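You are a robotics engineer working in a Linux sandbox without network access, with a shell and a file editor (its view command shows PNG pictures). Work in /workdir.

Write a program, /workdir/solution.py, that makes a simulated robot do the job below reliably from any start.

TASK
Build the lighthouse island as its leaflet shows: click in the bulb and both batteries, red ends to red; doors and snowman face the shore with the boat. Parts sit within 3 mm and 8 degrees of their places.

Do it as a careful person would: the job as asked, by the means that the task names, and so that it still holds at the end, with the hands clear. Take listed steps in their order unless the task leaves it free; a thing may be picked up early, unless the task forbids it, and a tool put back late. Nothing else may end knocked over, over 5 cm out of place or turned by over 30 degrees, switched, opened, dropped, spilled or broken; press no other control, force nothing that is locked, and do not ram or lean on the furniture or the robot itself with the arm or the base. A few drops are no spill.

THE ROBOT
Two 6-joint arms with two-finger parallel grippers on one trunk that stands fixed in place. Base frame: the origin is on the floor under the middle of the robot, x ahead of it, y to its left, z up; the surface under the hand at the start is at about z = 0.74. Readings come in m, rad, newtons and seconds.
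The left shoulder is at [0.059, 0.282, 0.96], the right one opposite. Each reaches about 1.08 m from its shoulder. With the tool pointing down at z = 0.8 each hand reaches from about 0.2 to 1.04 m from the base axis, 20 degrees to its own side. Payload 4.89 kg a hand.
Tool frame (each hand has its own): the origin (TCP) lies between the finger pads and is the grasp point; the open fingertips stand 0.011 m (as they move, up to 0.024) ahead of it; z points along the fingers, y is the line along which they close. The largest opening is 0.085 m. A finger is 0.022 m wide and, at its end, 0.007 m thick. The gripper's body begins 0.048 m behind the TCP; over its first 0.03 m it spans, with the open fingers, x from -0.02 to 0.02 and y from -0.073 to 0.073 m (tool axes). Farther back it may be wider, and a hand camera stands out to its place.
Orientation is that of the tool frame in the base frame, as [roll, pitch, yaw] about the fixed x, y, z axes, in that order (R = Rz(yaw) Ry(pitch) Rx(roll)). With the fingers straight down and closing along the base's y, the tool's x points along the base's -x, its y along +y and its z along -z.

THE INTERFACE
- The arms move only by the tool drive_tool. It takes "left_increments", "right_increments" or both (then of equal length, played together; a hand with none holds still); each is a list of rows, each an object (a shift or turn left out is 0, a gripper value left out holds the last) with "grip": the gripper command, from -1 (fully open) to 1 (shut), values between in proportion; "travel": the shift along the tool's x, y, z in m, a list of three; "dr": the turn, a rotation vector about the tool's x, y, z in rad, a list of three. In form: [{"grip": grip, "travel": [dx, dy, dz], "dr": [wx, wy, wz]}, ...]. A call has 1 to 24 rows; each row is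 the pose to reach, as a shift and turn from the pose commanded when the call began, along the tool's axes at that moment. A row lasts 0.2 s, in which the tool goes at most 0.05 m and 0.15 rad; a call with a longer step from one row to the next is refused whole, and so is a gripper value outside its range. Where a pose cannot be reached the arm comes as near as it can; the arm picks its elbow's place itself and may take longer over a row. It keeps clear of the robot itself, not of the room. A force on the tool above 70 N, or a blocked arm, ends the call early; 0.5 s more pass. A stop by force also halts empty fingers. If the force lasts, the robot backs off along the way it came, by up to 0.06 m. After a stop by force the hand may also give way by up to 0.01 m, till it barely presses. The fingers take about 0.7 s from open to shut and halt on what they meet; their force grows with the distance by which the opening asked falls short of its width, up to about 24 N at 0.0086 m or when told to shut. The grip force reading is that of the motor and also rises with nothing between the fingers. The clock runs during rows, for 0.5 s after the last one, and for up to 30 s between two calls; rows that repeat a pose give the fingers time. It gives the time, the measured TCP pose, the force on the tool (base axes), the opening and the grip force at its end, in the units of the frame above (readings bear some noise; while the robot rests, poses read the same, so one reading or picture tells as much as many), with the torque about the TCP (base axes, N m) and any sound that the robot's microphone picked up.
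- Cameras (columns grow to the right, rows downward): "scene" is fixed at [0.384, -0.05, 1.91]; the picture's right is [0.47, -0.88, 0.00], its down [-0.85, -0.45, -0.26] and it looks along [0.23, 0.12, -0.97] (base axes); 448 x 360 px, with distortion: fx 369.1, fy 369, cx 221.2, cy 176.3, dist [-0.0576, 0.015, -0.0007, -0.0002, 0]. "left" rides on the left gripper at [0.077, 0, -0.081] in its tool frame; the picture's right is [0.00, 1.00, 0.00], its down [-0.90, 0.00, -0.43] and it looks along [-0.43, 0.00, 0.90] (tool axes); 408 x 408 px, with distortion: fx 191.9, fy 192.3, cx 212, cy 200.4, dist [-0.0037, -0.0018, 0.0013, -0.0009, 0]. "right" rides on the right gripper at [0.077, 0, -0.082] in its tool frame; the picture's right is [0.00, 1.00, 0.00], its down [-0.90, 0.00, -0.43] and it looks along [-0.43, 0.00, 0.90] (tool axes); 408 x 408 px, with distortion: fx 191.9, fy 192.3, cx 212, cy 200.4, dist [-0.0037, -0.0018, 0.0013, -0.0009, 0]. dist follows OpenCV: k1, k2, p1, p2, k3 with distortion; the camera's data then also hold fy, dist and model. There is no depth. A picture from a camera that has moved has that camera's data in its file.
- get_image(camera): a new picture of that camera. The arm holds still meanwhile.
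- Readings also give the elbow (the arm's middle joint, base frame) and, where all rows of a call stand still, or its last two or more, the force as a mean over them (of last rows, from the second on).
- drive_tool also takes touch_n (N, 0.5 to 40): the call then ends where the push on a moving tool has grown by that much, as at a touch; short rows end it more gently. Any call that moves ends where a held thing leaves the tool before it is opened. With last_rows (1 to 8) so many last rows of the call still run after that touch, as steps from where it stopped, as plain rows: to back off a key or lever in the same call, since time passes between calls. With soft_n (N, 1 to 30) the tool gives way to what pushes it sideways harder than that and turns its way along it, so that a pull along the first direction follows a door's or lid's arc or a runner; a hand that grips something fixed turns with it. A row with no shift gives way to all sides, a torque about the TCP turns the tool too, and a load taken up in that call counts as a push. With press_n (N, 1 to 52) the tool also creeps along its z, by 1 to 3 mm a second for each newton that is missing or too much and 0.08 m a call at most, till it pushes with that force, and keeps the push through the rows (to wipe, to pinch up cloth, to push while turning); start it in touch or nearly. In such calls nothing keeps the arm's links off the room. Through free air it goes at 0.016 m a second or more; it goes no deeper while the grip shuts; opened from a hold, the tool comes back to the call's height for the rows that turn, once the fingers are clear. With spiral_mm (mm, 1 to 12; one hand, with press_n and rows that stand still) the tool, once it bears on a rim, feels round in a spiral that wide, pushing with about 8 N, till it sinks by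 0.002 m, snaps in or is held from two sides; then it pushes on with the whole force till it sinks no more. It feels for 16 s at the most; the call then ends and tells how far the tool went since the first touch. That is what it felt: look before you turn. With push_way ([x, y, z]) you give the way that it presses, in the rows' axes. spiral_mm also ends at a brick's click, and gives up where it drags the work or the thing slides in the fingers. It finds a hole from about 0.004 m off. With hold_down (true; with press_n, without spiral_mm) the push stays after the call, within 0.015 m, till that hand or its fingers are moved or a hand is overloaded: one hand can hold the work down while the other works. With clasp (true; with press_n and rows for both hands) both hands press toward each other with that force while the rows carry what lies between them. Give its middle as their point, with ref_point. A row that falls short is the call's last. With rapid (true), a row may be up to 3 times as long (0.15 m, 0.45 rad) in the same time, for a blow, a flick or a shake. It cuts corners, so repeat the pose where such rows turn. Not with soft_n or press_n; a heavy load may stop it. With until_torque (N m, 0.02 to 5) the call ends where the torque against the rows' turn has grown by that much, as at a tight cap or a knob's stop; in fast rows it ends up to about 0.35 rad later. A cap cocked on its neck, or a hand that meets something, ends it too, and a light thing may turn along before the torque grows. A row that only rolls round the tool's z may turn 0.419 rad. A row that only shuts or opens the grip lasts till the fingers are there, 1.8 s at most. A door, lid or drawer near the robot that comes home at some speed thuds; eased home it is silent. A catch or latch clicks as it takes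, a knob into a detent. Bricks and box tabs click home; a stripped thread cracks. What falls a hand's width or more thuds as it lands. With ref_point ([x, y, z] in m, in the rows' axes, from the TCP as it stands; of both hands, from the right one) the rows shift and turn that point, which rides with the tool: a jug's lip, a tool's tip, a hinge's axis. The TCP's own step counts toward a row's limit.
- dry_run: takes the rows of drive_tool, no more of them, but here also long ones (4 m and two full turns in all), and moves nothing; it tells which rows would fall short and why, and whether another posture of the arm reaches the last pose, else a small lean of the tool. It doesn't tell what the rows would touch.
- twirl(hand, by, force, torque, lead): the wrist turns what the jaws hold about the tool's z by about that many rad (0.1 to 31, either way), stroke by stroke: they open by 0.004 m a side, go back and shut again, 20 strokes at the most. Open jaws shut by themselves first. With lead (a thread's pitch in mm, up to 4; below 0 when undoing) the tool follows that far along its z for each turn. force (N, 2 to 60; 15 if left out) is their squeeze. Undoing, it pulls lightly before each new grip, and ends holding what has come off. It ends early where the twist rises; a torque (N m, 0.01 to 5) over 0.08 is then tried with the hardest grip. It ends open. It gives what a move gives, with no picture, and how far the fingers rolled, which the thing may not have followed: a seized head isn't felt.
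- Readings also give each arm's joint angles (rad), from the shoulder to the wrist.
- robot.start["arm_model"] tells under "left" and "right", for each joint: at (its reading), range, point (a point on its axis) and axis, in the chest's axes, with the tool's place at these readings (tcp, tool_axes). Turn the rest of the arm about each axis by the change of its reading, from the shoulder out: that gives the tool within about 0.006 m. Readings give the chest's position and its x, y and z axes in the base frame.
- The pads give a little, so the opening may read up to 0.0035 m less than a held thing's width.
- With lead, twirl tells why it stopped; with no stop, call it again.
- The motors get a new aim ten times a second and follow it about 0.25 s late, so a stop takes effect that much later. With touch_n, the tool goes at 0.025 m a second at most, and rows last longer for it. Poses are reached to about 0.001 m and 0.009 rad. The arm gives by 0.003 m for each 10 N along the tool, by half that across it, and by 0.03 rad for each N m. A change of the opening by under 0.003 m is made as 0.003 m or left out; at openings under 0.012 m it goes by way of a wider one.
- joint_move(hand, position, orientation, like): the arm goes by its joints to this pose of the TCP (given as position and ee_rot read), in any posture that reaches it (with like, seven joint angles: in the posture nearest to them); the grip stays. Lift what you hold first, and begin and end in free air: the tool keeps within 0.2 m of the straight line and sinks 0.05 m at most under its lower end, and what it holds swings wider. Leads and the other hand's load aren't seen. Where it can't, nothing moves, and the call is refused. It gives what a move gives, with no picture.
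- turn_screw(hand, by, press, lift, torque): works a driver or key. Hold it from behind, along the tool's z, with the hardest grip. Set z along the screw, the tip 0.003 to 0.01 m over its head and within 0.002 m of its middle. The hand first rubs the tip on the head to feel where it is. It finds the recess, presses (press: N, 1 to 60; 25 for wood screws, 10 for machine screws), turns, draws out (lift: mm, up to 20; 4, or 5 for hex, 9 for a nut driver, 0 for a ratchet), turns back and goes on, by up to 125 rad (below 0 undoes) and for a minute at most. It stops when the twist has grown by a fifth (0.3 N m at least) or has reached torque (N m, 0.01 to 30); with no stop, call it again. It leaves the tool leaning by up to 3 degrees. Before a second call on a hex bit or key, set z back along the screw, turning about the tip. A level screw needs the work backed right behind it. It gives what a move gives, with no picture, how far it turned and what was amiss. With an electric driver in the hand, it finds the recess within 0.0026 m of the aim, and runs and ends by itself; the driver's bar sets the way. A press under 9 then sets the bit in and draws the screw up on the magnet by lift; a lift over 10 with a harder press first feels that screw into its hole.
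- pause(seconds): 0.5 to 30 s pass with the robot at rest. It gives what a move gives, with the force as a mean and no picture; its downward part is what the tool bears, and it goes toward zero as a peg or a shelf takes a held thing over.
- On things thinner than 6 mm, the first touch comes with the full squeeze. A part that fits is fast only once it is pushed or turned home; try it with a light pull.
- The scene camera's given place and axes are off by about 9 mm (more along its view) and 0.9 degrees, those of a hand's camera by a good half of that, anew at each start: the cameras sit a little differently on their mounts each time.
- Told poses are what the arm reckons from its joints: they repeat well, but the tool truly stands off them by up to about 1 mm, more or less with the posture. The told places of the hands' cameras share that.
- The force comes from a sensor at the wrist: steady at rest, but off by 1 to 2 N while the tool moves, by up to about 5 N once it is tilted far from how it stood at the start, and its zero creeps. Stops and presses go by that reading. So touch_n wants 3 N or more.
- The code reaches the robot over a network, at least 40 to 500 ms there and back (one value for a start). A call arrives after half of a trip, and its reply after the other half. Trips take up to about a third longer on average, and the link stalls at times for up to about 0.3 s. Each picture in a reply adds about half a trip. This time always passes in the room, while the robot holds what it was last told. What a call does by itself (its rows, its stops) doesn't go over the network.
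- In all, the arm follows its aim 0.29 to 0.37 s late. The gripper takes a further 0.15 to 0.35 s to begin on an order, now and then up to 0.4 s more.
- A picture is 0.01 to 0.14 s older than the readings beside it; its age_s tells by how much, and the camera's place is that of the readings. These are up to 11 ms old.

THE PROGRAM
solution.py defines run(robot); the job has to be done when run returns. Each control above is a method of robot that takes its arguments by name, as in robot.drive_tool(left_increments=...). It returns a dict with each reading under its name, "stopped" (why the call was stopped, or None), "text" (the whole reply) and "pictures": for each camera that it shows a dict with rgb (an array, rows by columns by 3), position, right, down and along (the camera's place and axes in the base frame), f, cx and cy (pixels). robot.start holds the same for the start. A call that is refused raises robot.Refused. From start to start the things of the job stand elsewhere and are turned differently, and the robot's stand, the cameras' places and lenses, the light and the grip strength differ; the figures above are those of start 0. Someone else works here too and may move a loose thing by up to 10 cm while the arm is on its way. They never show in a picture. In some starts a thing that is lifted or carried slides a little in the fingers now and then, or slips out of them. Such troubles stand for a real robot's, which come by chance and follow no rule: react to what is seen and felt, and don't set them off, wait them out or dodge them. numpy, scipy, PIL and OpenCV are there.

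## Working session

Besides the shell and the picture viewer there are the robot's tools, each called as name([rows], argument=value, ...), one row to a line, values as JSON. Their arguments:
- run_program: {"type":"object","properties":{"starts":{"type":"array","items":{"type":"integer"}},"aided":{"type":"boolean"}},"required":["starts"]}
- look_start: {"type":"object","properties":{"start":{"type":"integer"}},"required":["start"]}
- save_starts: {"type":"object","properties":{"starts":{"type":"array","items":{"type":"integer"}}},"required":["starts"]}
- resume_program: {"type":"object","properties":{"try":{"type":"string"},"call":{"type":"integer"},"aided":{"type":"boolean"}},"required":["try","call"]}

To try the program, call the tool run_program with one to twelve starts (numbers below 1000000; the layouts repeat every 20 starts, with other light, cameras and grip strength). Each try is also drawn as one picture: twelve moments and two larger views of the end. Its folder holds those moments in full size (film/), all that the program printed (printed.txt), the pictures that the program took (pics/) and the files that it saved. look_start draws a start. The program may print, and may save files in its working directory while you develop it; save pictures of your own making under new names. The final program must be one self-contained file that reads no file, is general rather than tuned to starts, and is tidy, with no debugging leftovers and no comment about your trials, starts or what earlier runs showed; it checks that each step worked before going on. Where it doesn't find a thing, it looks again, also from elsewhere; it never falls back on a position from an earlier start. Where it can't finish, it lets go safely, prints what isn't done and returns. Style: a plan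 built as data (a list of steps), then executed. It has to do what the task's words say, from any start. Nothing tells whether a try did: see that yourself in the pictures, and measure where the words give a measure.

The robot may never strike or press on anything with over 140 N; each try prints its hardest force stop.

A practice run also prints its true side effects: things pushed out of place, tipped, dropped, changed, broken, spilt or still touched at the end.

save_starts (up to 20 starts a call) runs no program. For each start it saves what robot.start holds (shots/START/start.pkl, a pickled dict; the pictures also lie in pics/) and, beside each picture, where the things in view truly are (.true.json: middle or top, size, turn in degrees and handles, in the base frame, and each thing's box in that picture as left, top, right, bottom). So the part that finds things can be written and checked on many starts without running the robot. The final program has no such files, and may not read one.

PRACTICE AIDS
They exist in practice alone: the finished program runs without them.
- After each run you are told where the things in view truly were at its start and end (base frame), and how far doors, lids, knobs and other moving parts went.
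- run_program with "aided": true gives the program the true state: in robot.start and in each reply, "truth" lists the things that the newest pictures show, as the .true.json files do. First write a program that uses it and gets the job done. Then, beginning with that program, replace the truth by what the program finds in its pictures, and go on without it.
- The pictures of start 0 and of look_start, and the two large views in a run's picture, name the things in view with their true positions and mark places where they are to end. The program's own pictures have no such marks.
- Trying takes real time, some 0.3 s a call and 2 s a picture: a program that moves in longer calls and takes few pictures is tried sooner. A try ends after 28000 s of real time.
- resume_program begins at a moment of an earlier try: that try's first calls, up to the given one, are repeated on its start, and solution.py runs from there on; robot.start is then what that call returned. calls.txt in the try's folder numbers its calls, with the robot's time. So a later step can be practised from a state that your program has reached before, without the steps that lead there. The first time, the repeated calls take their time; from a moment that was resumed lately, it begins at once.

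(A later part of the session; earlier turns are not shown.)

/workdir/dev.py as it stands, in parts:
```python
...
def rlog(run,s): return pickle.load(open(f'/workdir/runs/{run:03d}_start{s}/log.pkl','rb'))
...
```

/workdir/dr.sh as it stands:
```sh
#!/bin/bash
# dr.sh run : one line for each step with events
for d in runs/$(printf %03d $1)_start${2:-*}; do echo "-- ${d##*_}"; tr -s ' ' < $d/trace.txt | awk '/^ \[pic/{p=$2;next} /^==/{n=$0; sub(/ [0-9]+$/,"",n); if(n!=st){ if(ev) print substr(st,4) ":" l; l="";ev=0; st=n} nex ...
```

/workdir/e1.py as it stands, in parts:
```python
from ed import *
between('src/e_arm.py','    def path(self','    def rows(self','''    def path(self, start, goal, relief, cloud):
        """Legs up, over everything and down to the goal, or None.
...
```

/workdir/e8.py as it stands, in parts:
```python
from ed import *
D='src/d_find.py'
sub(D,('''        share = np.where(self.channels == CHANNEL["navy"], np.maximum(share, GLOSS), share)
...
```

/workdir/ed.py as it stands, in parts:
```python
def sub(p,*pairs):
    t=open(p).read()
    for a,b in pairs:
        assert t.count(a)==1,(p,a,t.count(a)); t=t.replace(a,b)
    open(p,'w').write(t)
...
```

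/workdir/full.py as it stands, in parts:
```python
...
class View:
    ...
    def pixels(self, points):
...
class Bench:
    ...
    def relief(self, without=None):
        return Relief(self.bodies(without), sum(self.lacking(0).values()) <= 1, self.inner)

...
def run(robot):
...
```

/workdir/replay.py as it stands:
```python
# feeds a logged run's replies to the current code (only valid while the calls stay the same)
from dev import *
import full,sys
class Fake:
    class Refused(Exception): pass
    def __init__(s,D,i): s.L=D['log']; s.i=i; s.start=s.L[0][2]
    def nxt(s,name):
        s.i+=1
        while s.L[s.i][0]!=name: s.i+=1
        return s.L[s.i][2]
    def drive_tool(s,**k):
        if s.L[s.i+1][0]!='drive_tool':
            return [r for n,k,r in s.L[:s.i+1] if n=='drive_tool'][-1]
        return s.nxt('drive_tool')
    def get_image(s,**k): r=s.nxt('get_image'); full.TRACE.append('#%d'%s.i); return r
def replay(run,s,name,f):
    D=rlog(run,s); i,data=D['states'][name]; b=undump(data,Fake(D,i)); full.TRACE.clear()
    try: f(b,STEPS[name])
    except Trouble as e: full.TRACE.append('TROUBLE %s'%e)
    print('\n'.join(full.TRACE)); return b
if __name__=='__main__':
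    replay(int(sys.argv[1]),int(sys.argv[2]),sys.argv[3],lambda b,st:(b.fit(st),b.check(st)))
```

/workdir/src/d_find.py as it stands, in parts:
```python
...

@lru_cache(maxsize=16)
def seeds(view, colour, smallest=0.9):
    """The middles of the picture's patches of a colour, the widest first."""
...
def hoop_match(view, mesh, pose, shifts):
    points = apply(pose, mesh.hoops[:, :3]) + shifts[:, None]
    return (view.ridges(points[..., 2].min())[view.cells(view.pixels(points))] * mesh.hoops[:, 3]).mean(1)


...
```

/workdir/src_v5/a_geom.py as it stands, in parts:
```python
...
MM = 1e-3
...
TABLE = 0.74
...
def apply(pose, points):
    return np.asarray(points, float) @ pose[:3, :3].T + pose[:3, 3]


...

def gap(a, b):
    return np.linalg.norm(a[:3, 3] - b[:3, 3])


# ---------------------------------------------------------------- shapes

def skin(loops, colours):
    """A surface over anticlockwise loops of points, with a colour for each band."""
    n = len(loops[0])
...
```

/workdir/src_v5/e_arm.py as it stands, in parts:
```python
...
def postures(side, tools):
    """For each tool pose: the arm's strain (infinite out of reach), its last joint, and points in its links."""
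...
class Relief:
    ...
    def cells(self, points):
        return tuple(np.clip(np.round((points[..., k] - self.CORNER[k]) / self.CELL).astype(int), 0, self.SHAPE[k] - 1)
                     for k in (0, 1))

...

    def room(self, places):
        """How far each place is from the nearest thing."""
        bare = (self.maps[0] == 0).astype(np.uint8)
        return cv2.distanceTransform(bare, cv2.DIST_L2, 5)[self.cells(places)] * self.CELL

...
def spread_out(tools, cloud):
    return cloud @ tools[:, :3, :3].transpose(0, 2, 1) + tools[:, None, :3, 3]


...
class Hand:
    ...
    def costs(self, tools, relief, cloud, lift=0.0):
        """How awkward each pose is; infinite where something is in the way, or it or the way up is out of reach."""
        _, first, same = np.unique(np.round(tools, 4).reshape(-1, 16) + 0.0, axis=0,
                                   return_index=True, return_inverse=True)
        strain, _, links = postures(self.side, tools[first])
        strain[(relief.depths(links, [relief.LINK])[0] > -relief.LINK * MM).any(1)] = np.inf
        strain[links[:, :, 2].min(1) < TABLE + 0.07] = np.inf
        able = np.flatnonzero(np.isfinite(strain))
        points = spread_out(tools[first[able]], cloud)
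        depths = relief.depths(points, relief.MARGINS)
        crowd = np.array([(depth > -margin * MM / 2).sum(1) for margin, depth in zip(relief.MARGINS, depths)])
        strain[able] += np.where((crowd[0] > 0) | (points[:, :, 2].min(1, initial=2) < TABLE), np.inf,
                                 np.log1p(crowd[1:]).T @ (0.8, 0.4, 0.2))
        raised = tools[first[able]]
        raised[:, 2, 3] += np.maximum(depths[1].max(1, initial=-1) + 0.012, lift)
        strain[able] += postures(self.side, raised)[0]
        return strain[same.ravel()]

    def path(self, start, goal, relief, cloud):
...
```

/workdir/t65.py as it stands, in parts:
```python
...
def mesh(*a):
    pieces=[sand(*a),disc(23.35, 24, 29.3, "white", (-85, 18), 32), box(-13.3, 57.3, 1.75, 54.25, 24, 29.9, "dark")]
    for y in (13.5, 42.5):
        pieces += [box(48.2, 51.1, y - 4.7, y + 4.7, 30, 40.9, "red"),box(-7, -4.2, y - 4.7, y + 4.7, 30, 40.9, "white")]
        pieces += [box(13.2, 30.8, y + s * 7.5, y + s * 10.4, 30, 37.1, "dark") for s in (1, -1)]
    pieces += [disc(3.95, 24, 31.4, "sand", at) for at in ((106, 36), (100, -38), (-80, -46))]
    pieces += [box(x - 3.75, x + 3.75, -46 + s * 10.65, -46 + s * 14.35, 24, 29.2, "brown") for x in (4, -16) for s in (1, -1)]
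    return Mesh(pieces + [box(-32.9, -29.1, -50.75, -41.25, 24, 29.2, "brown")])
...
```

run_program(starts=[100,101,102,103,104,105,106,107,108,109,110,111], aided=true)

```text
start 100: the program ran to its end; ended at 951 s after 422 calls; force stops 0; side effects: none; picture: runs/031_start100/film.png
truly, at the start (base frame, m): island base middle [0.647, 0.071, 0.761], turned 45.0 degrees; widest tower ring middle [0.582, 0.404, 0.756], turned 0.0 degrees; wide tower ring middle [0.955, 0.421, 0.756], turned -16.0 degrees; medium tower ring middle [0.667, 0.463, 0.756], turned -157.0 degrees; narrow tower ring middle [0.507, 0.321, 0.756], turned -52.0 degrees; narrowest tower ring middle [0.85, 0.214, 0.756], turned 121.0 degrees; lighthouse gallery middle [0.763, 0.364, 0.75], turned 132.0 degrees; lantern pane middle [0.928, 0.318, 0.758], turned -45.0 degrees; lantern dome middle [0.843, 0.402, 0.757], turned 102.0 degrees; keeper cottage middle [0.64, -0.185, 0.759], turned 161.0 degrees; cottage roof middle [0.745, -0.168, 0.762], turned -97.0 degrees; palm trunk middle [0.919, -0.242, 0.776], turned 135.0 degrees; palm crown middle [0.659, -0.3, 0.754], turned -154.0 degrees; palm crown middle [0.717, -0.404, 0.754], turned 94.0 degrees; little rowboat middle [0.867, -0.117, 0.753], turned 84.0 degrees; sand snowman middle [0.853, -0.225, 0.766], turned 142.0 degrees
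truly, at the end (base frame, m): island base middle [0.647, 0.071, 0.761], turned 45.0 degrees; widest tower ring middle [0.574, 0.024, 0.78], turned 45.0 degrees; wide tower ring middle [0.574, 0.024, 0.806], turned -47.0 degrees; medium tower ring middle [0.574, 0.024, 0.832], turned 157.0 degrees; narrow tower ring middle [0.574, 0.024, 0.858], turned -69.0 degrees; narrowest tower ring middle [0.573, 0.024, 0.884], turned 105.0 degrees; lighthouse gallery middle [0.573, 0.024, 0.904], turned 102.0 degrees; lantern pane middle [0.573, 0.024, 0.924], turned -76.0 degrees; lantern dome middle [0.573, 0.024, 0.952], turned 72.0 degrees; keeper cottage middle [0.643, 0.106, 0.783], turned 44.0 degrees; cottage roof middle [0.644, 0.106, 0.817], turned -136.0 degrees; palm trunk middle [0.697, 0.171, 0.8], turned -174.0 degrees; palm crown middle [0.696, 0.17, 0.842], turned -109.0 degrees; palm trunk middle [0.745, 0.114, 0.801], turned -164.0 degrees; palm crown middle [0.744, 0.115, 0.843], turned 144.0 degrees; little rowboat middle [0.681, 0.04, 0.777], turned 44.0 degrees
The lighthouse island is built.
VERDICT back battery unseen; front battery unseen; snowman unseen

start 101: the program did not end by itself; ended at 558 s after 302 calls; force stops 0; side effects: none; picture: runs/031_start101/film.png
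truly, at the start (base frame, m): island base middle [0.522, 0.067, 0.761], turned 0.0 degrees; widest tower ring middle [0.558, 0.236, 0.756], turned 66.0 degrees; wide tower ring middle [0.738, 0.128, 0.756], turned -121.0 degrees; medium tower ring middle [0.876, 0.251, 0.756], turned 36.0 degrees; narrow tower ring middle [0.698, 0.235, 0.756], turned 157.0 degrees; narrowest tower ring middle [0.788, 0.337, 0.756], turned -3.0 degrees; lighthouse gallery middle [0.532, 0.325, 0.75], turned 7.0 degrees; lantern pane middle [0.614, 0.334, 0.758], turned 180.0 degrees; lantern dome middle [0.777, 0.267, 0.757], turned -85.0 degrees; keeper cottage middle [0.524, -0.387, 0.759], turned 170.0 degrees; cottage roof middle [0.854, -0.376, 0.762], turned 97.0 degrees; palm trunk middle [0.626, -0.165, 0.776], turned 110.0 degrees; palm crown middle [0.457, -0.22, 0.754], turned 125.0 degrees; palm trunk middle [0.492, -0.12, 0.776], turned 96.0 degrees; palm crown middle [0.583, -0.233, 0.754], turned 92.0 degrees; little rowboat middle [0.766, -0.266, 0.753], turned -6.0 degrees
truly, at the end (base frame, m): island base middle [0.522, 0.067, 0.761], turned 0.0 degrees; widest tower ring middle [0.437, 0.085, 0.78], turned 2.0 degrees; wide tower ring middle [0.437, 0.085, 0.806], turned -135.0 degrees; medium tower ring middle [0.437, 0.085, 0.832], turned 21.0 degrees; lighthouse gallery middle [0.438, 0.085, 0.904], turned -23.0 degrees; lantern dome middle [0.437, 0.085, 0.952], turned -115.0 degrees; keeper cottage middle [0.544, 0.095, 0.783], turned 0.0 degrees; cottage roof middle [0.544, 0.095, 0.817], turned -180.0 degrees; palm trunk middle [0.621, 0.029, 0.801], turned 126.0 degrees; palm crown middle [0.457, -0.22, 0.754], turned 125.0 degrees; palm trunk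 middle [0.628, 0.103, 0.8], turned 126.0 degrees; palm crown middle [0.583, -0.233, 0.754], turned 92.0 degrees; little rowboat middle [0.766, -0.266, 0.753], turned -6.0 degrees; sand snowman middle [0.735, -0.124, 0.766], turned 11.0 degrees; lighthouse leaflet middle [0.929, -0.014, 0.873], turned -89.0 degrees; longish driftwood stick middle [0.56, -0.686, 0.748], turned -86.0 degrees

start 102: the program ran to its end; ended at 885 s after 373 calls; force stops 0; side effects: none; picture: runs/031_start102/film.png
truly, at the start (base frame, m): island base middle [0.617, -0.066, 0.761], turned -86.0 degrees; widest tower ring middle [0.426, -0.063, 0.756], turned -133.0 degrees; wide tower ring middle [0.674, 0.137, 0.756], turned -65.0 degrees; medium tower ring middle [0.467, 0.05, 0.756], turned 132.0 degrees; narrow tower ring middle [0.532, 0.131, 0.756], turned -48.0 degrees; narrowest tower ring middle [0.754, 0.345, 0.756], turned 21.0 degrees; lighthouse gallery middle [0.555, 0.239, 0.75], turned -15.0 degrees; lantern pane middle [0.432, 0.34, 0.758], turned 137.0 degrees; lantern dome middle [0.832, 0.245, 0.757], turned -131.0 degrees; keeper cottage middle [0.641, -0.275, 0.759], turned -26.0 degrees; cottage roof middle [0.634, -0.471, 0.762], turned 164.0 degrees; palm trunk middle [0.659, -0.374, 0.776], turned -156.0 degrees; palm crown middle [0.782, -0.48, 0.754], turned 139.0 degrees; palm trunk middle [0.84, -0.331, 0.776], turned 163.0 degrees; palm crown middle [0.378, -0.318, 0.754], turned 57.0 degrees; little rowboat middle [0.784, 0.137, 0.753], turned 23.0 degrees
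truly, at the end (base frame, m): island base middle [0.618, -0.066, 0.761], turned -86.0 degrees; widest tower ring middle [0.63, 0.02, 0.78], turned -87.0 degrees; wide tower ring middle [0.63, 0.02, 0.806], turned -77.0 degrees; medium tower ring middle [0.63, 0.019, 0.832], turned 121.0 degrees; narrow tower ring middle [0.63, 0.019, 0.858], turned -58.0 degrees; lighthouse gallery middle [0.63, 0.018, 0.904], turned -42.0 degrees; lantern dome middle [0.63, 0.018, 0.952], turned -157.0 degrees; keeper cottage middle [0.646, -0.087, 0.783], turned -86.0 degrees; cottage roof middle [0.646, -0.087, 0.817], turned -86.0 degrees; palm trunk middle [0.661, -0.17, 0.8], turned -138.0 degrees; palm crown middle [0.585, -0.168, 0.843], turned 171.0 degrees; palm trunk middle [0.586, -0.169, 0.801], turned -178.0 degrees; palm crown middle [0.661, -0.169, 0.842], turned 68.0 degrees; little rowboat middle [0.572, -0.071, 0.777], turned -87.0 degrees; sand snowman middle [0.566, 0.01, 0.79], turned -86.0 degrees; longish driftwood stick middle [0.56, -0.686, 0.748], turned -86.0 degrees
The lighthouse island is built.
VERDICT back battery unseen

start 103: the program ran to its end; ended at 802 s after 372 calls; force stops 0; side effects: none; picture: runs/031_start103/film.png
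truly, at the start (base frame, m): island base middle [0.675, 0.01, 0.761], turned -90.0 degrees; widest tower ring middle [0.781, 0.391, 0.756], turned 85.0 degrees; wide tower ring middle [0.678, 0.319, 0.756], turned 15.0 degrees; medium tower ring middle [0.392, 0.296, 0.756], turned -147.0 degrees; narrow tower ring middle [0.409, 0.114, 0.756], turned -148.0 degrees; narrowest tower ring middle [0.924, 0.321, 0.756], turned -163.0 degrees; lighthouse gallery middle [0.811, 0.256, 0.75], turned 153.0 degrees; lantern pane middle [0.538, 0.101, 0.758], turned -170.0 degrees; lantern dome middle [0.67, 0.236, 0.757], turned 166.0 degrees; keeper cottage middle [0.853, -0.387, 0.759], turned 53.0 degrees; cottage roof middle [0.715, -0.393, 0.762], turned -113.0 degrees; palm trunk middle [0.538, -0.129, 0.776], turned -103.0 degrees; palm crown middle [0.905, -0.272, 0.754], turned -115.0 degrees; palm trunk middle [0.496, -0.035, 0.776], turned 133.0 degrees; palm crown middle [0.736, -0.28, 0.754], turned -57.0 degrees; little rowboat middle [0.812, -0.116, 0.753], turned 89.0 degrees
truly, at the end (base frame, m): island base middle [0.675, 0.01, 0.761], turned -90.0 degrees; widest tower ring middle [0.694, 0.095, 0.78], turned -90.0 degrees; wide tower ring middle [0.693, 0.094, 0.806], turned -15.0 degrees; medium tower ring middle [0.694, 0.094, 0.832], turned -162.0 degrees; narrow tower ring middle [0.694, 0.094, 0.858], turned -133.0 degrees; narrowest tower ring middle [0.694, 0.095, 0.884], turned -162.0 degrees; lighthouse gallery middle [0.693, 0.095, 0.904], turned 137.0 degrees; lantern pane middle [0.693, 0.095, 0.924], turned -171.0 degrees; lantern dome middle [0.693, 0.095, 0.952], turned 150.0 degrees; keeper cottage middle [0.703, -0.012, 0.783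], turned -90.0 degrees; cottage roof middle [0.702, -0.013, 0.817], turned -90.0 degrees; palm trunk middle [0.637, -0.09, 0.801], turned -103.0 degrees; palm crown middle [0.637, -0.091, 0.843], turned -90.0 degrees; palm trunk middle [0.711, -0.096, 0.8], turned 133.0 degrees; palm crown middle [0.712, -0.097, 0.842], turned -39.0 degrees; little rowboat middle [0.629, 0.009, 0.777], turned -90.0 degrees
The lighthouse island is built.
VERDICT back battery unseen; front battery unseen; bulb unseen; snowman unseen

start 104: the program ran to its end; ended at 744 s after 382 calls; force stops 0; side effects: none; picture: runs/031_start104/film.png
truly, at the start (base frame, m): island base middle [0.624, -0.064, 0.761], turned 16.0 degrees; widest tower ring middle [0.849, 0.262, 0.756], turned 71.0 degrees; wide tower ring middle [0.846, 0.158, 0.756], turned -57.0 degrees; medium tower ring middle [0.967, 0.282, 0.756], turned -15.0 degrees; narrow tower ring middle [0.591, 0.085, 0.756], turned -3.0 degrees; narrowest tower ring middle [0.691, 0.134, 0.756], turned 0.0 degrees; lighthouse gallery middle [0.636, 0.225, 0.75], turned 85.0 degrees; lantern pane middle [0.751, 0.246, 0.758], turned 31.0 degrees; lantern dome middle [0.833, 0.353, 0.757], turned -63.0 degrees; keeper cottage middle [0.534, -0.423, 0.759], turned 53.0 degrees; cottage roof middle [0.873, -0.191, 0.762], turned -105.0 degrees; palm trunk middle [0.664, -0.224, 0.776], turned 25.0 degrees; palm crown middle [0.679, -0.462, 0.754], turned -162.0 degrees; palm trunk middle [0.793, -0.423, 0.776], turned -180.0 degrees; palm crown middle [0.951, -0.381, 0.754], turned 95.0 degrees; little rowboat middle [0.734, -0.343, 0.753], turned -58.0 degrees
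truly, at the end (base frame, m): island base middle [0.624, -0.064, 0.761], turned 16.0 degrees; widest tower ring middle [0.538, -0.07, 0.78], turned 14.0 degrees; wide tower ring middle [0.538, -0.07, 0.806], turned -87.0 degrees; medium tower ring middle [0.538, -0.069, 0.832], turned -45.0 degrees; narrow tower ring middle [0.538, -0.069, 0.858], turned -2.0 degrees; narrowest tower ring middle [0.539, -0.069, 0.884], turned -30.0 degrees; lighthouse gallery middle [0.539, -0.069, 0.904], turned 55.0 degrees; lantern dome middle [0.539, -0.07, 0.952], turned -108.0 degrees; keeper cottage middle [0.638, -0.031, 0.783], turned 16.0 degrees; cottage roof middle [0.638, -0.031, 0.817], turned -164.0 degrees; palm trunk middle [0.716, 0.0, 0.8], turned 41.0 degrees; palm crown middle [0.715, 0.0, 0.842], turned -139.0 degrees; palm trunk middle [0.731, -0.072, 0.801], turned -149.0 degrees; palm crown middle [0.731, -0.071, 0.842], turned 119.0 degrees; little rowboat middle [0.639, -0.108, 0.777], turned 15.0 degrees; sand snowman middle [0.56, -0.131, 0.79], turned 16.0 degrees
The lighthouse island is built.
VERDICT back battery unseen; front battery unseen; bulb unseen; snowman unseen

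start 105: the program ran to its end; ended at 733 s after 366 calls; force stops 0; side effects: none; picture: runs/031_start105/film.png
truly, at the start (base frame, m): island base middle [0.574, -0.126, 0.761], turned -19.0 degrees; widest tower ring middle [0.694, 0.193, 0.756], turned -62.0 degrees; wide tower ring middle [0.796, 0.163, 0.756], turned 126.0 degrees; medium tower ring middle [0.715, 0.285, 0.756], turned 151.0 degrees; narrow tower ring middle [0.533, 0.07, 0.756], turned -122.0 degrees; narrowest tower ring middle [0.572, 0.245, 0.756], turned 16.0 degrees; lighthouse gallery middle [0.655, 0.087, 0.75], turned 56.0 degrees; lantern pane middle [0.986, 0.269, 0.758], turned -66.0 degrees; lantern dome middle [0.802, 0.001, 0.757], turned -5.0 degrees; keeper cottage middle [0.632, -0.302, 0.759], turned -177.0 degrees; cottage roof middle [0.65, -0.547, 0.762], turned -178.0 degrees; palm trunk middle [0.712, -0.321, 0.776], turned -164.0 degrees; palm crown middle [0.552, -0.413, 0.754], turned -76.0 degrees; palm trunk middle [0.868, -0.472, 0.776], turned 80.0 degrees; palm crown middle [0.794, -0.471, 0.754], turned 60.0 degrees; little rowboat middle [0.761, -0.378, 0.753], turned -145.0 degrees
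truly, at the end (base frame, m): island base middle [0.574, -0.126, 0.761], turned -19.0 degrees; widest tower ring middle [0.5, -0.082, 0.78], turned -19.0 degrees; wide tower ring middle [0.5, -0.082, 0.806], turned 93.0 degrees; medium tower ring middle [0.5, -0.083, 0.832], turned 102.0 degrees; narrow tower ring middle [0.499, -0.083, 0.858], turned -141.0 degrees; narrowest tower ring middle [0.499, -0.082, 0.884], turned -3.0 degrees; lighthouse gallery middle [0.499, -0.082, 0.904], turned 52.0 degrees; lantern pane middle [0.5, -0.082, 0.924], turned -100.0 degrees; lantern dome middle [0.5, -0.082, 0.952], turned -8.0 degrees; keeper cottage middle [0.604, -0.107, 0.783], turned -18.0 degrees; cottage roof middle [0.604, -0.108, 0.817], turned 162.0 degrees; palm trunk middle [0.686, -0.126, 0.8], turned -152.0 degrees; palm crown middle [0.687, -0.127, 0.842], turned -70.0 degrees; palm trunk middle [0.657, -0.194, 0.801], turned 106.0 degrees; palm crown middle [0.657, -0.193, 0.843], turned 85.0 degrees; little rowboat middle [0.56, -0.17, 0.777], turned -18.0 degrees
The lighthouse island is built.
VERDICT back battery unseen; front battery unseen; bulb unseen; snowman unseen

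start 106: the program ran to its end; ended at 798 s after 383 calls; force stops 0; side effects: none; picture: runs/031_start106/film.png
truly, at the start (base frame, m): island base middle [0.67, -0.112, 0.761], turned -5.0 degrees; widest tower ring middle [0.659, 0.045, 0.756], turned -24.0 degrees; wide tower ring middle [0.823, 0.085, 0.756], turned -75.0 degrees; medium tower ring middle [1.004, 0.212, 0.756], turned 91.0 degrees; narrow tower ring middle [0.55, 0.071, 0.756], turned -113.0 degrees; narrowest tower ring middle [0.69, 0.209, 0.756], turned -149.0 degrees; lighthouse gallery middle [0.892, 0.272, 0.75], turned -121.0 degrees; lantern pane middle [0.492, 0.146, 0.758], turned 65.0 degrees; lantern dome middle [0.791, 0.236, 0.757], turned -70.0 degrees; keeper cottage middle [0.584, -0.29, 0.759], turned -103.0 degrees; cottage roof middle [0.809, -0.369, 0.762], turned 169.0 degrees; palm trunk middle [0.725, -0.36, 0.776], turned -87.0 degrees; palm crown middle [0.861, -0.509, 0.754], turned -151.0 degrees; palm trunk middle [0.826, -0.236, 0.776], turned -123.0 degrees; palm crown middle [0.997, -0.431, 0.754], turned -134.0 degrees; little rowboat middle [0.947, -0.34, 0.753], turned 147.0 degrees
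truly, at the end (base frame, m): island base middle [0.67, -0.112, 0.761], turned -5.0 degrees; widest tower ring middle [0.588, -0.087, 0.78], turned -6.0 degrees; wide tower ring middle [0.588, -0.087, 0.806], turned -94.0 degrees; medium tower ring middle [0.588, -0.087, 0.832], turned 26.0 degrees; narrow tower ring middle [0.588, -0.086, 0.858], turned -118.0 degrees; narrowest tower ring middle [0.588, -0.087, 0.884], turned -154.0 degrees; lighthouse gallery middle [0.587, -0.086, 0.904], turned -156.0 degrees; lantern pane middle [0.587, -0.087, 0.924], turned 45.0 degrees; lantern dome middle [0.587, -0.086, 0.952], turned -105.0 degrees; keeper cottage middle [0.695, -0.087, 0.783], turned -5.0 degrees; cottage roof middle [0.696, -0.088, 0.817], turned 175.0 degrees; palm trunk middle [0.767, -0.16, 0.801], turned -78.0 degrees; palm crown middle [0.779, -0.088, 0.842], turned -109.0 degrees; palm trunk middle [0.779, -0.087, 0.8], turned -113.0 degrees; palm crown middle [0.767, -0.161, 0.843], turned -108.0 degrees; little rowboat middle [0.667, -0.158, 0.777], turned -5.0 degrees
The lighthouse island is built.
VERDICT back battery unseen; front battery unseen; bulb unseen; back palm crown [ 0.5 -2.6 -0.4] yaw 0 tilt 0

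start 107: the program ran to its end; ended at 991 s after 500 calls; force stops 0; side effects: none; picture: runs/031_start107/film.png
truly, at the start (base frame, m): island base middle [0.47, 0.004, 0.761], turned 16.0 degrees; widest tower ring middle [0.572, 0.173, 0.756], turned 68.0 degrees; wide tower ring middle [0.398, 0.188, 0.756], turned -155.0 degrees; medium tower ring middle [0.834, 0.239, 0.756], turned -120.0 degrees; narrow tower ring middle [0.425, 0.318, 0.756], turned 140.0 degrees; narrowest tower ring middle [0.715, 0.201, 0.756], turned 25.0 degrees; lighthouse gallery middle [0.74, 0.336, 0.75], turned -121.0 degrees; lantern pane middle [0.606, 0.343, 0.758], turned -27.0 degrees; lantern dome middle [0.667, 0.036, 0.757], turned -20.0 degrees; keeper cottage middle [0.829, -0.42, 0.759], turned -177.0 degrees; cottage roof middle [0.626, -0.278, 0.762], turned -156.0 degrees; palm trunk middle [0.443, -0.298, 0.776], turned -154.0 degrees; palm crown middle [0.718, -0.403, 0.754], turned 157.0 degrees; palm trunk middle [0.617, -0.395, 0.776], turned -125.0 degrees; palm crown middle [0.449, -0.456, 0.754], turned 22.0 degrees; little rowboat middle [0.699, 0.121, 0.753], turned 88.0 degrees
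truly, at the end (base frame, m): island base middle [0.47, 0.004, 0.761], turned 16.0 degrees; widest tower ring middle [0.383, -0.002, 0.78], turned 16.0 degrees; wide tower ring middle [0.383, -0.002, 0.806], turned -169.0 degrees; medium tower ring middle [0.383, -0.003, 0.832], turned -148.0 degrees; narrow tower ring middle [0.383, -0.002, 0.858], turned 97.0 degrees; narrowest tower ring middle [0.383, -0.002, 0.884], turned -3.0 degrees; lighthouse gallery middle [0.383, -0.002, 0.904], turned -165.0 degrees; lantern pane middle [0.383, -0.003, 0.924], turned -64.0 degrees; lantern dome middle [0.382, -0.003, 0.952], turned -30.0 degrees; keeper cottage middle [0.483, 0.036, 0.783], turned 16.0 degrees; cottage roof middle [0.484, 0.036, 0.817], turned -164.0 degrees; little rowboat middle [0.483, -0.04, 0.777], turned 16.0 degrees; sand snowman middle [0.405, -0.063, 0.79], turned 15.0 degrees; longish driftwood stick middle [0.56, -0.686, 0.748], turned -86.0 degrees; shortest driftwood stick middle [0.64, -0.591, 0.748], turned -86.0 degrees; short driftwood stick middle [0.64, -0.716, 0.748], turned -88.0 degrees
The lighthouse island is built.
VERDICT bulb unseen; snowman unseen

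start 108: the program ran to its end; ended at 923 s after 418 calls; force stops 0; side effects: none; picture: runs/031_start108/film.png
truly, at the start (base frame, m): island base middle [0.575, -0.04, 0.761], turned -90.0 degrees; widest tower ring middle [0.461, 0.192, 0.756], turned -83.0 degrees; wide tower ring middle [0.69, 0.152, 0.756], turned -116.0 degrees; medium tower ring middle [0.887, 0.252, 0.756], turned 6.0 degrees; narrow tower ring middle [0.537, 0.172, 0.756], turned -179.0 degrees; narrowest tower ring middle [0.812, 0.266, 0.756], turned 69.0 degrees; lighthouse gallery middle [0.631, 0.319, 0.75], turned -23.0 degrees; lantern pane middle [0.381, 0.233, 0.758], turned 43.0 degrees; lantern dome middle [0.331, -0.032, 0.757], turned -97.0 degrees; keeper cottage middle [0.377, -0.308, 0.759], turned -97.0 degrees; cottage roof middle [0.39, -0.516, 0.762], turned -19.0 degrees; palm trunk middle [0.451, -0.321, 0.776], turned -85.0 degrees; palm crown middle [0.822, -0.373, 0.754], turned 153.0 degrees; palm trunk middle [0.389, -0.189, 0.776], turned -126.0 degrees; palm crown middle [0.703, -0.364, 0.754], turned -151.0 degrees; little rowboat middle [0.43, -0.042, 0.753], turned 11.0 degrees
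truly, at the end (base frame, m): island base middle [0.575, -0.04, 0.761], turned -90.0 degrees; widest tower ring middle [0.593, 0.045, 0.78], turned -91.0 degrees; wide tower ring middle [0.593, 0.045, 0.806], turned 136.0 degrees; medium tower ring middle [0.593, 0.044, 0.832], turned -8.0 degrees; narrow tower ring middle [0.592, 0.045, 0.858], turned -178.0 degrees; narrowest tower ring middle [0.593, 0.045, 0.884], turned 54.0 degrees; lighthouse gallery middle [0.593, 0.045, 0.904], turned -37.0 degrees; lantern pane middle [0.593, 0.046, 0.924], turned 28.0 degrees; lantern dome middle [0.592, 0.046, 0.952], turned -81.0 degrees; keeper cottage middle [0.603, -0.062, 0.783], turned -90.0 degrees; cottage roof middle [0.602, -0.062, 0.817], turned 90.0 degrees; palm trunk middle [0.537, -0.14, 0.8], turned -69.0 degrees; palm crown middle [0.535, -0.139, 0.842], turned 166.0 degrees; palm trunk middle [0.611, -0.146, 0.8], turned -110.0 degrees; palm crown middle [0.61, -0.146, 0.842], turned -142.0 degrees; little rowboat middle [0.529, -0.041, 0.777], turned -90.0 degrees
The lighthouse island is built.
VERDICT back battery unseen; front battery unseen; bulb unseen; snowman unseen

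start 109: the program ran to its end; ended at 855 s after 376 calls; force stops 0; side effects: none; picture: runs/031_start109/film.png
truly, at the start (base frame, m): island base middle [0.733, 0.021, 0.761], turned -88.0 degrees; widest tower ring middle [0.545, 0.327, 0.756], turned -123.0 degrees; wide tower ring middle [0.779, 0.325, 0.756], turned 166.0 degrees; medium tower ring middle [0.758, 0.423, 0.756], turned 10.0 degrees; narrow tower ring middle [0.572, 0.124, 0.756], turned -178.0 degrees; narrowest tower ring middle [0.438, 0.35, 0.756], turned -121.0 degrees; lighthouse gallery middle [0.843, 0.428, 0.75], turned 136.0 degrees; lantern pane middle [0.666, 0.369, 0.758], turned -44.0 degrees; lantern dome middle [0.555, 0.413, 0.757], turned -136.0 degrees; keeper cottage middle [0.479, -0.262, 0.759], turned 143.0 degrees; cottage roof middle [0.645, -0.402, 0.762], turned 126.0 degrees; palm trunk middle [0.888, -0.289, 0.776], turned -31.0 degrees; palm crown middle [0.846, -0.176, 0.754], turned 38.0 degrees; palm trunk middle [0.594, 0.021, 0.776], turned 81.0 degrees; palm crown middle [0.597, -0.127, 0.754], turned 135.0 degrees; little rowboat middle [0.937, -0.201, 0.753], turned 114.0 degrees
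truly, at the end (base frame, m): island base middle [0.733, 0.021, 0.761], turned -88.0 degrees; widest tower ring middle [0.748, 0.106, 0.78], turned -89.0 degrees; wide tower ring middle [0.748, 0.106, 0.806], turned 153.0 degrees; medium tower ring middle [0.749, 0.107, 0.832], turned -18.0 degrees; narrow tower ring middle [0.748, 0.106, 0.858], turned -176.0 degrees; narrowest tower ring middle [0.748, 0.107, 0.884], turned -150.0 degrees; lighthouse gallery middle [0.748, 0.107, 0.904], turned 108.0 degrees; lantern pane middle [0.748, 0.107, 0.924], turned -73.0 degrees; lantern dome middle [0.748, 0.107, 0.952], turned -164.0 degrees; keeper cottage middle [0.762, 0.0, 0.783], turned -88.0 degrees; cottage roof middle [0.762, 0.0, 0.817], turned 92.0 degrees; palm trunk middle [0.699, -0.08, 0.8], turned -14.0 degrees; palm crown middle [0.699, -0.079, 0.842], turned 66.0 degrees; palm trunk middle [0.773, -0.083, 0.8], turned 83.0 degrees; palm crown middle [0.772, -0.082, 0.842], turned 118.0 degrees; little rowboat middle [0.687, 0.019, 0.777], turned -88.0 degrees
The lighthouse island is built.
VERDICT back battery unseen; front battery unseen; snowman unseen

start 110: the program ran to its end; ended at 769 s after 387 calls; force stops 0; side effects: none; picture: runs/031_start110/film.png
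truly, at the start (base frame, m): island base middle [0.685, 0.053, 0.761], turned -94.0 degrees; widest tower ring middle [0.483, 0.066, 0.756], turned -45.0 degrees; wide tower ring middle [0.536, 0.281, 0.756], turned -53.0 degrees; medium tower ring middle [0.776, 0.355, 0.756], turned 110.0 degrees; narrow tower ring middle [0.54, 0.162, 0.756], turned 12.0 degrees; narrowest tower ring middle [0.952, 0.368, 0.756], turned -94.0 degrees; lighthouse gallery middle [0.801, 0.251, 0.75], turned 141.0 degrees; lantern pane middle [0.714, 0.253, 0.758], turned -121.0 degrees; lantern dome middle [0.891, 0.22, 0.757], turned 18.0 degrees; keeper cottage middle [0.527, -0.173, 0.759], turned 155.0 degrees; cottage roof middle [0.711, -0.191, 0.762], turned -58.0 degrees; palm trunk middle [0.812, -0.267, 0.776], turned 117.0 degrees; palm crown middle [0.598, -0.395, 0.754], turned 131.0 degrees; palm trunk middle [0.683, -0.319, 0.776], turned 1.0 degrees; palm crown middle [0.825, -0.327, 0.754], turned -82.0 degrees; little rowboat middle [0.565, 0.009, 0.753], turned 89.0 degrees
truly, at the end (base frame, m): island base middle [0.685, 0.053, 0.761], turned -94.0 degrees; widest tower ring middle [0.709, 0.137, 0.78], turned -93.0 degrees; wide tower ring middle [0.71, 0.137, 0.806], turned -57.0 degrees; medium tower ring middle [0.71, 0.136, 0.832], turned 91.0 degrees; narrow tower ring middle [0.709, 0.136, 0.858], turned 6.0 degrees; narrowest tower ring middle [0.709, 0.136, 0.884], turned -102.0 degrees; lighthouse gallery middle [0.709, 0.137, 0.904], turned 126.0 degrees; lantern pane middle [0.708, 0.137, 0.924], turned -139.0 degrees; lantern dome middle [0.709, 0.136, 0.952], turned 14.0 degrees; keeper cottage middle [0.712, 0.029, 0.783], turned -94.0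 degrees; cottage roof middle [0.711, 0.029, 0.817], turned -94.0 degrees; palm trunk middle [0.715, -0.055, 0.8], turned 127.0 degrees; palm crown middle [0.64, -0.044, 0.843], turned 163.0 degrees; palm trunk middle [0.641, -0.045, 0.801], turned 27.0 degrees; palm crown middle [0.715, -0.057, 0.842], turned -42.0 degrees; little rowboat middle [0.639, 0.055, 0.777], turned -94.0 degrees
The lighthouse island is built.
VERDICT back battery unseen; front battery unseen; bulb unseen; snowman unseen

start 111: the program ran to its end; ended at 720 s after 378 calls; force stops 0; side effects: none; picture: runs/031_start111/film.png
truly, at the start (base frame, m): island base middle [0.601, -0.045, 0.761], turned 9.0 degrees; widest tower ring middle [0.74, 0.191, 0.756], turned 3.0 degrees; wide tower ring middle [0.505, 0.229, 0.756], turned 163.0 degrees; medium tower ring middle [0.783, 0.301, 0.756], turned -88.0 degrees; narrow tower ring middle [0.652, 0.195, 0.756], turned -40.0 degrees; narrowest tower ring middle [0.959, 0.246, 0.756], turned 125.0 degrees; lighthouse gallery middle [0.61, 0.343, 0.75], turned -128.0 degrees; lantern pane middle [0.939, 0.386, 0.758], turned -160.0 degrees; lantern dome middle [0.858, 0.119, 0.757], turned 2.0 degrees; keeper cottage middle [0.702, -0.437, 0.759], turned -77.0 degrees; cottage roof middle [0.756, -0.32, 0.762], turned -6.0 degrees; palm trunk middle [0.679, -0.23, 0.776], turned -95.0 degrees; palm crown middle [0.554, -0.276, 0.754], turned -62.0 degrees; palm trunk middle [0.825, -0.48, 0.776], turned -4.0 degrees; palm crown middle [0.93, -0.345, 0.754], turned -3.0 degrees; little rowboat middle [0.828, -0.168, 0.753], turned 135.0 degrees
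truly, at the end (base frame, m): island base middle [0.601, -0.045, 0.761], turned 9.0 degrees; widest tower ring middle [0.514, -0.041, 0.78], turned 8.0 degrees; wide tower ring middle [0.515, -0.041, 0.806], turned 142.0 degrees; medium tower ring middle [0.515, -0.041, 0.832], turned -124.0 degrees; narrow tower ring middle [0.515, -0.041, 0.858], turned -62.0 degrees; narrowest tower ring middle [0.515, -0.042, 0.884], turned 59.0 degrees; lighthouse gallery middle [0.514, -0.041, 0.904], turned -164.0 degrees; lantern pane middle [0.515, -0.041, 0.924], turned 148.0 degrees; lantern dome middle [0.514, -0.041, 0.952], turned -19.0 degrees; keeper cottage middle [0.618, -0.015, 0.783], turned 9.0 degrees; cottage roof middle [0.619, -0.015, 0.817], turned 9.0 degrees; palm trunk middle [0.7, 0.007, 0.8], turned -86.0 degrees; palm crown middle [0.701, 0.005, 0.842], turned -42.0 degrees; palm trunk middle [0.705, -0.068, 0.801], turned 35.0 degrees; palm crown middle [0.707, -0.067, 0.842], turned 9.0 degrees; little rowboat middle [0.607, -0.091, 0.777], turned 9.0 degrees
The lighthouse island is built.
VERDICT back battery unseen; front battery unseen; bulb unseen; snowman unseen; boat [-2.6 -0.4  0.3] yaw 0 tilt 0
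```

```bash
cd /workdir; ls -la runs/031_start101 | head -20; tail -20 runs/031_start101/printed.txt; tail -8 runs/031_start101/calls.txt | cut -c1-300; ls -la --time-style=full-iso runs/031_start101/pics | tail -4; for d in runs/031_*; do stat -c '%y %n' $d/film.png; done; df -h /workdir /tmp; free -m
```

```text
total 1212
drwxr-xr-x   4 agent agent    4096 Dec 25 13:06 .
drwxr-xr-x 126 agent agent    4096 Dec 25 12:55 ..
-rw-r--r--   1 agent agent    6665 Jan  1  1970 calls.txt
drwxr-xr-x   2 agent agent    4096 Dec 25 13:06 film
-rw-r--r--   1 agent agent 1199984 Jan  1  1970 film.png
drwxr-xr-x   2 agent agent   12288 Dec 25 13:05 pics
-rw-r--r--   1 agent agent       0 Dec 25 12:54 printed.txt
-rw-r--r--   1 agent agent    5743 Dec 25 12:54 solution.py
295 544.4 s drive_tool
296 544.5 s get_image
297 550.1 s drive_tool
298 554.0 s drive_tool
299 554.1 s get_image
300 555.5 s drive_tool
301 557.8 s drive_tool
302 557.9 s get_image
-rw-r--r-- 1 agent agent    280 1970-01-01 00:00:00.000000000 +0000 343_left.json
-rw-r--r-- 1 agent agent 227993 1970-01-01 00:00:00.000000000 +0000 343_left.png
-rw-r--r-- 1 agent agent    278 1970-01-01 00:00:00.000000000 +0000 346_left.json
-rw-r--r-- 1 agent agent 233106 1970-01-01 00:00:00.000000000 +0000 346_left.png
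1970-01-01 00:00:00.000000000 +0000 runs/031_start100/film.png
1970-01-01 00:00:00.000000000 +0000 runs/031_start101/film.png
1970-01-01 00:00:00.000000000 +0000 runs/031_start102/film.png
1970-01-01 00:00:00.000000000 +0000 runs/031_start103/film.png
1970-01-01 00:00:00.000000000 +0000 runs/031_start104/film.png
1970-01-01 00:00:00.000000000 +0000 runs/031_start105/film.png
1970-01-01 00:00:00.000000000 +0000 runs/031_start106/film.png
1970-01-01 00:00:00.000000000 +0000 runs/031_start107/film.png
1970-01-01 00:00:00.000000000 +0000 runs/031_start108/film.png
1970-01-01 00:00:00.000000000 +0000 runs/031_start109/film.png
1970-01-01 00:00:00.000000000 +0000 runs/031_start110/film.png
1970-01-01 00:00:00.000000000 +0000 runs/031_start111/film.png
Filesystem      Size  Used Avail Use% Mounted on
/dev/vda        252G   14G   68G  18% /
/dev/vda        252G   14G   68G  18% /
               total        used        free      shared  buff/cache   available
Mem:            3984         344        3301          13         573        3640
Swap:              0           0           0
```

```bash
cd /workdir && ./dr.sh 31 "*" 500 12 2>&1
```

```text
-- start100
front battery: |r0 0.54 s s
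widest ring: |r0 0.72 <fingers missed the widest ring #139> ST(0d,0.71) |r0 0.71
narrow ring: |r0 0.74 <narrow ring slipped out of the fingers #198> ST(0d,0.65) |r0 0.65
-- start101
./dr.sh: line 3: runs/031_start101/trace.txt: No such file or directory
-- start102
back battery: |r0 0.68 SLID0.18
narrow ring: |r0 0.65 <narrow ring is not as it was seen #170> ST(0d,0.69) |r0 0.69
-- start103
narrowest ring: |r0 0.71 <narrowest ring is not as it was seen #186> |r0 0.72
-- start104
cottage: |r0 0.61 s s
boat: ST(0d,0.59) |r0 0.59
-- start105
boat: ST(0d,0.56) |r0 0.56
-- start106
roof: |r0 0.76 SLID0.52
boat: |r0 0.46 RESTAGE ST(0d,0.56) |r0 0.56
-- start107
cottage: |r0 0.71 SLID0.46
widest ring: |r0 0.75 <widest ring slipped out of the fingers #137> ST(0d,0.63) |r2 0.63 ST(0d,0.6) |r1 0.6 |r0 0.72
dome: |r0 0.79 SLID0.15
boat: |r0 0.63 s s s s s s s s s s s s s <boat does not go in #459> ST(0d,0.63) |r0 0.63
-- start108
widest ring: |r0 0.81 <widest ring is not as it was seen #125> |r0 0.84
wide ring: |r0 0.8 <wide ring slipped out of the fingers #147> ST(0d,0.64) |r2 0.64 ST(0d,0.65) |r1 0.65 |r0 0.77
bulb: ST(0d,0.73) |r0 0.73
front palm crown: |r0 0.69 SLID0.11
-- start109
back battery: |r0 0.7 s s s s
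-- start110
back battery: |r0 0.72 <battery slipped out of the fingers #53> ST(0d,0.44) |r0 0.44
narrowest ring: |r0 0.78 <narrowest ring is not as it was seen #199> |r0 0.74
gallery: ST(0d,0.14) |r0 0.57
-- start111
roof: |r0 0.76 s s
narrowest ring: |r0 0.68 <narrowest ring is not as it was seen #182> |r0 0.73
boat: |r0 0.65 s s s
```

```bash
cd /workdir && cat > t81.py <<'E'
# peak memory within functions
import sys,time,tracemalloc,collections
import full
from replay import *
D=rlog(int(sys.argv[1]),int(sys.argv[2])); D['states']={}
R=Fake(D,0); top=collections.defaultdict(float)
def wrapf(o,n):
    f=getattr(o,n)
    def g(*a,**k):
        c=tracemalloc.get_traced_memory()[0]; tracemalloc.reset_peak(); r=f(*a,**k)
        top[n]=max(top[n],(tracemalloc.get_traced_memory()[1]-c)/1e6); return r
    setattr(o,n,g)
for o,n in ((full,'hoop_match'),(full.Hand,'costs'),(full.Mesh,'cast'),(full,'find_leaflet'),(full,'edge_match'),(full.Relief,'__init__'),(full.Hand,'path'),(full.Stencil,'match'),(full,'front_scores')): wrapf(o,n)
tracemalloc.start()
full.run(R); print({k:round(v) for k,v in top.items()})
for s in tracemalloc.take_snapshot().statistics('lineno')[:8]: print(s)
E
python t81.py 31 105
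```

```text
The lighthouse island is built.
{'__init__': 30, 'path': 18, 'cast': 57, 'find_leaflet': 13, 'match': 35, 'costs': 302, 'hoop_match': 370, 'edge_match': 18, 'front_scores': 40}
/workdir/full.py:553: size=76.2 MiB, count=10, average=7803 KiB
/workdir/full.py:180: size=17.8 MiB, count=38, average=481 KiB
/workdir/full.py:512: size=9754 KiB, count=10, average=975 KiB
/workdir/full.py:167: size=1441 KiB, count=122, average=11.8 KiB
/workdir/full.py:568: size=1302 KiB, count=5, average=260 KiB
/workdir/full.py:567: size=1301 KiB, count=8, average=163 KiB
```

```bash
cd /workdir && python - <<'E'
from ed import *
sub('src/a_geom.py',
('''def gap(a, b):
    return np.linalg.norm(a[:3, 3] - b[:3, 3])
''','''def gap(a, b):
    return np.linalg.norm(a[:3, 3] - b[:3, 3])


def in_batches(function, items, size):
    """The function's results for all items, a few at a time to spare memory."""
    return np.concatenate([function(items[k:k + size]) for k in range(0, max(len(items), 1), size)])
'''))
sub('src/d_find.py',
('''    points = apply(pose, mesh.hoops[:, :3]) + shifts[:, None]
    return (view.ridges(points[..., 2].min())[view.cells(view.pixels(points))] * mesh.hoops[:, 3]).mean(1)
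''','''    """For each shift of the pose, how well the mesh's hoops then lie on lines of their shade."""
    def match(some):
        return (ridges[view.cells(view.pixels(points + some[:, None]))] * mesh.hoops[:, 3]).mean(1)

    points = apply(pose, mesh.hoops[:, :3])
    ridges = view.ridges(points[:, 2].min() + shifts[:, 2].min())
    return in_batches(match, shifts, 300)
'''),
('@lru_cache(maxsize=16)\ndef seeds','@lru_cache(maxsize=2)\ndef seeds'))
sub('src/e_arm.py',
('''        points = spread_out(tools[first[able]], cloud)
        depths = relief.depths(points, relief.MARGINS)
        crowd = np.array([(depth > -margin * MM / 2).sum(1) for margin, depth in zip(relief.MARGINS, depths)])
        strain[able] += np.where((crowd[0] > 0) | (points[:, :, 2].min(1, initial=2) < TABLE), np.inf,
                                 np.log1p(crowd[1:]).T @ (0.8, 0.4, 0.2))
        raised = tools[first[able]]
        raised[:, 2, 3] += np.maximum(depths[1].max(1, initial=-1) + 0.012, lift)
        strain[able] += postures(self.side, raised)[0]
''','''        raised = tools[first[able]]
        crowding, depth = in_batches(lambda some: relief.crowding(spread_out(some, cloud)), raised, 16).T
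        raised[:, 2, 3] += np.maximum(depth + 0.012, lift)
        strain[able] += crowding + postures(self.side, raised)[0]
'''),
('''    def room(self, places):''','''    def crowding(self, clouds):
        """For each cloud of points: a cost for coming near things, infinite if it meets them, and its depth in them."""
        depths = self.depths(clouds, self.MARGINS)
        near = np.array([(depth > -margin * MM / 2).sum(1) for margin, depth in zip(self.MARGINS, depths)])
        meets = (near[0] > 0) | (clouds[:, :, 2].min(1) < TABLE)
        return np.c_[np.where(meets, np.inf, np.log1p(near[1:]).T @ (0.8, 0.4, 0.2)), depths[1].max(1)]

    def room(self, places):'''))
E
grep -n "seeds(" src/*.py; ./mkfinal.sh; python t80.py 31 105
```

```text
src/d_find.py:71:def seeds(view, colour, smallest=0.9):
src/d_find.py:154:    for pixel in seeds(view, colour):
src/g_job.py:119:                      for pixel in seeds(view, "sand", 6)[:2]]
bare 13.242368
imported 98.44736
log 178.049024
The lighthouse island is built.
105.54071831703186 366
[204. 112.  36. 181.]
[179.  86.  15. 123.]
[139.  66.  48. 137.]
[138. 112.  23. 179.]
[138. 114.  46. 147.]
[138. 113.  44. 168.]
[138. 113.  42. 168.]
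[137. 113.  40. 144.]
[137. 112.  38. 148.]
[137. 112.  25. 179.]
[137. 112.  27. 179.]
[136. 112.  21. 163.]
median current 58.871875 max rss over base 180.953088 median 138.248192 maxrss 394.548
```

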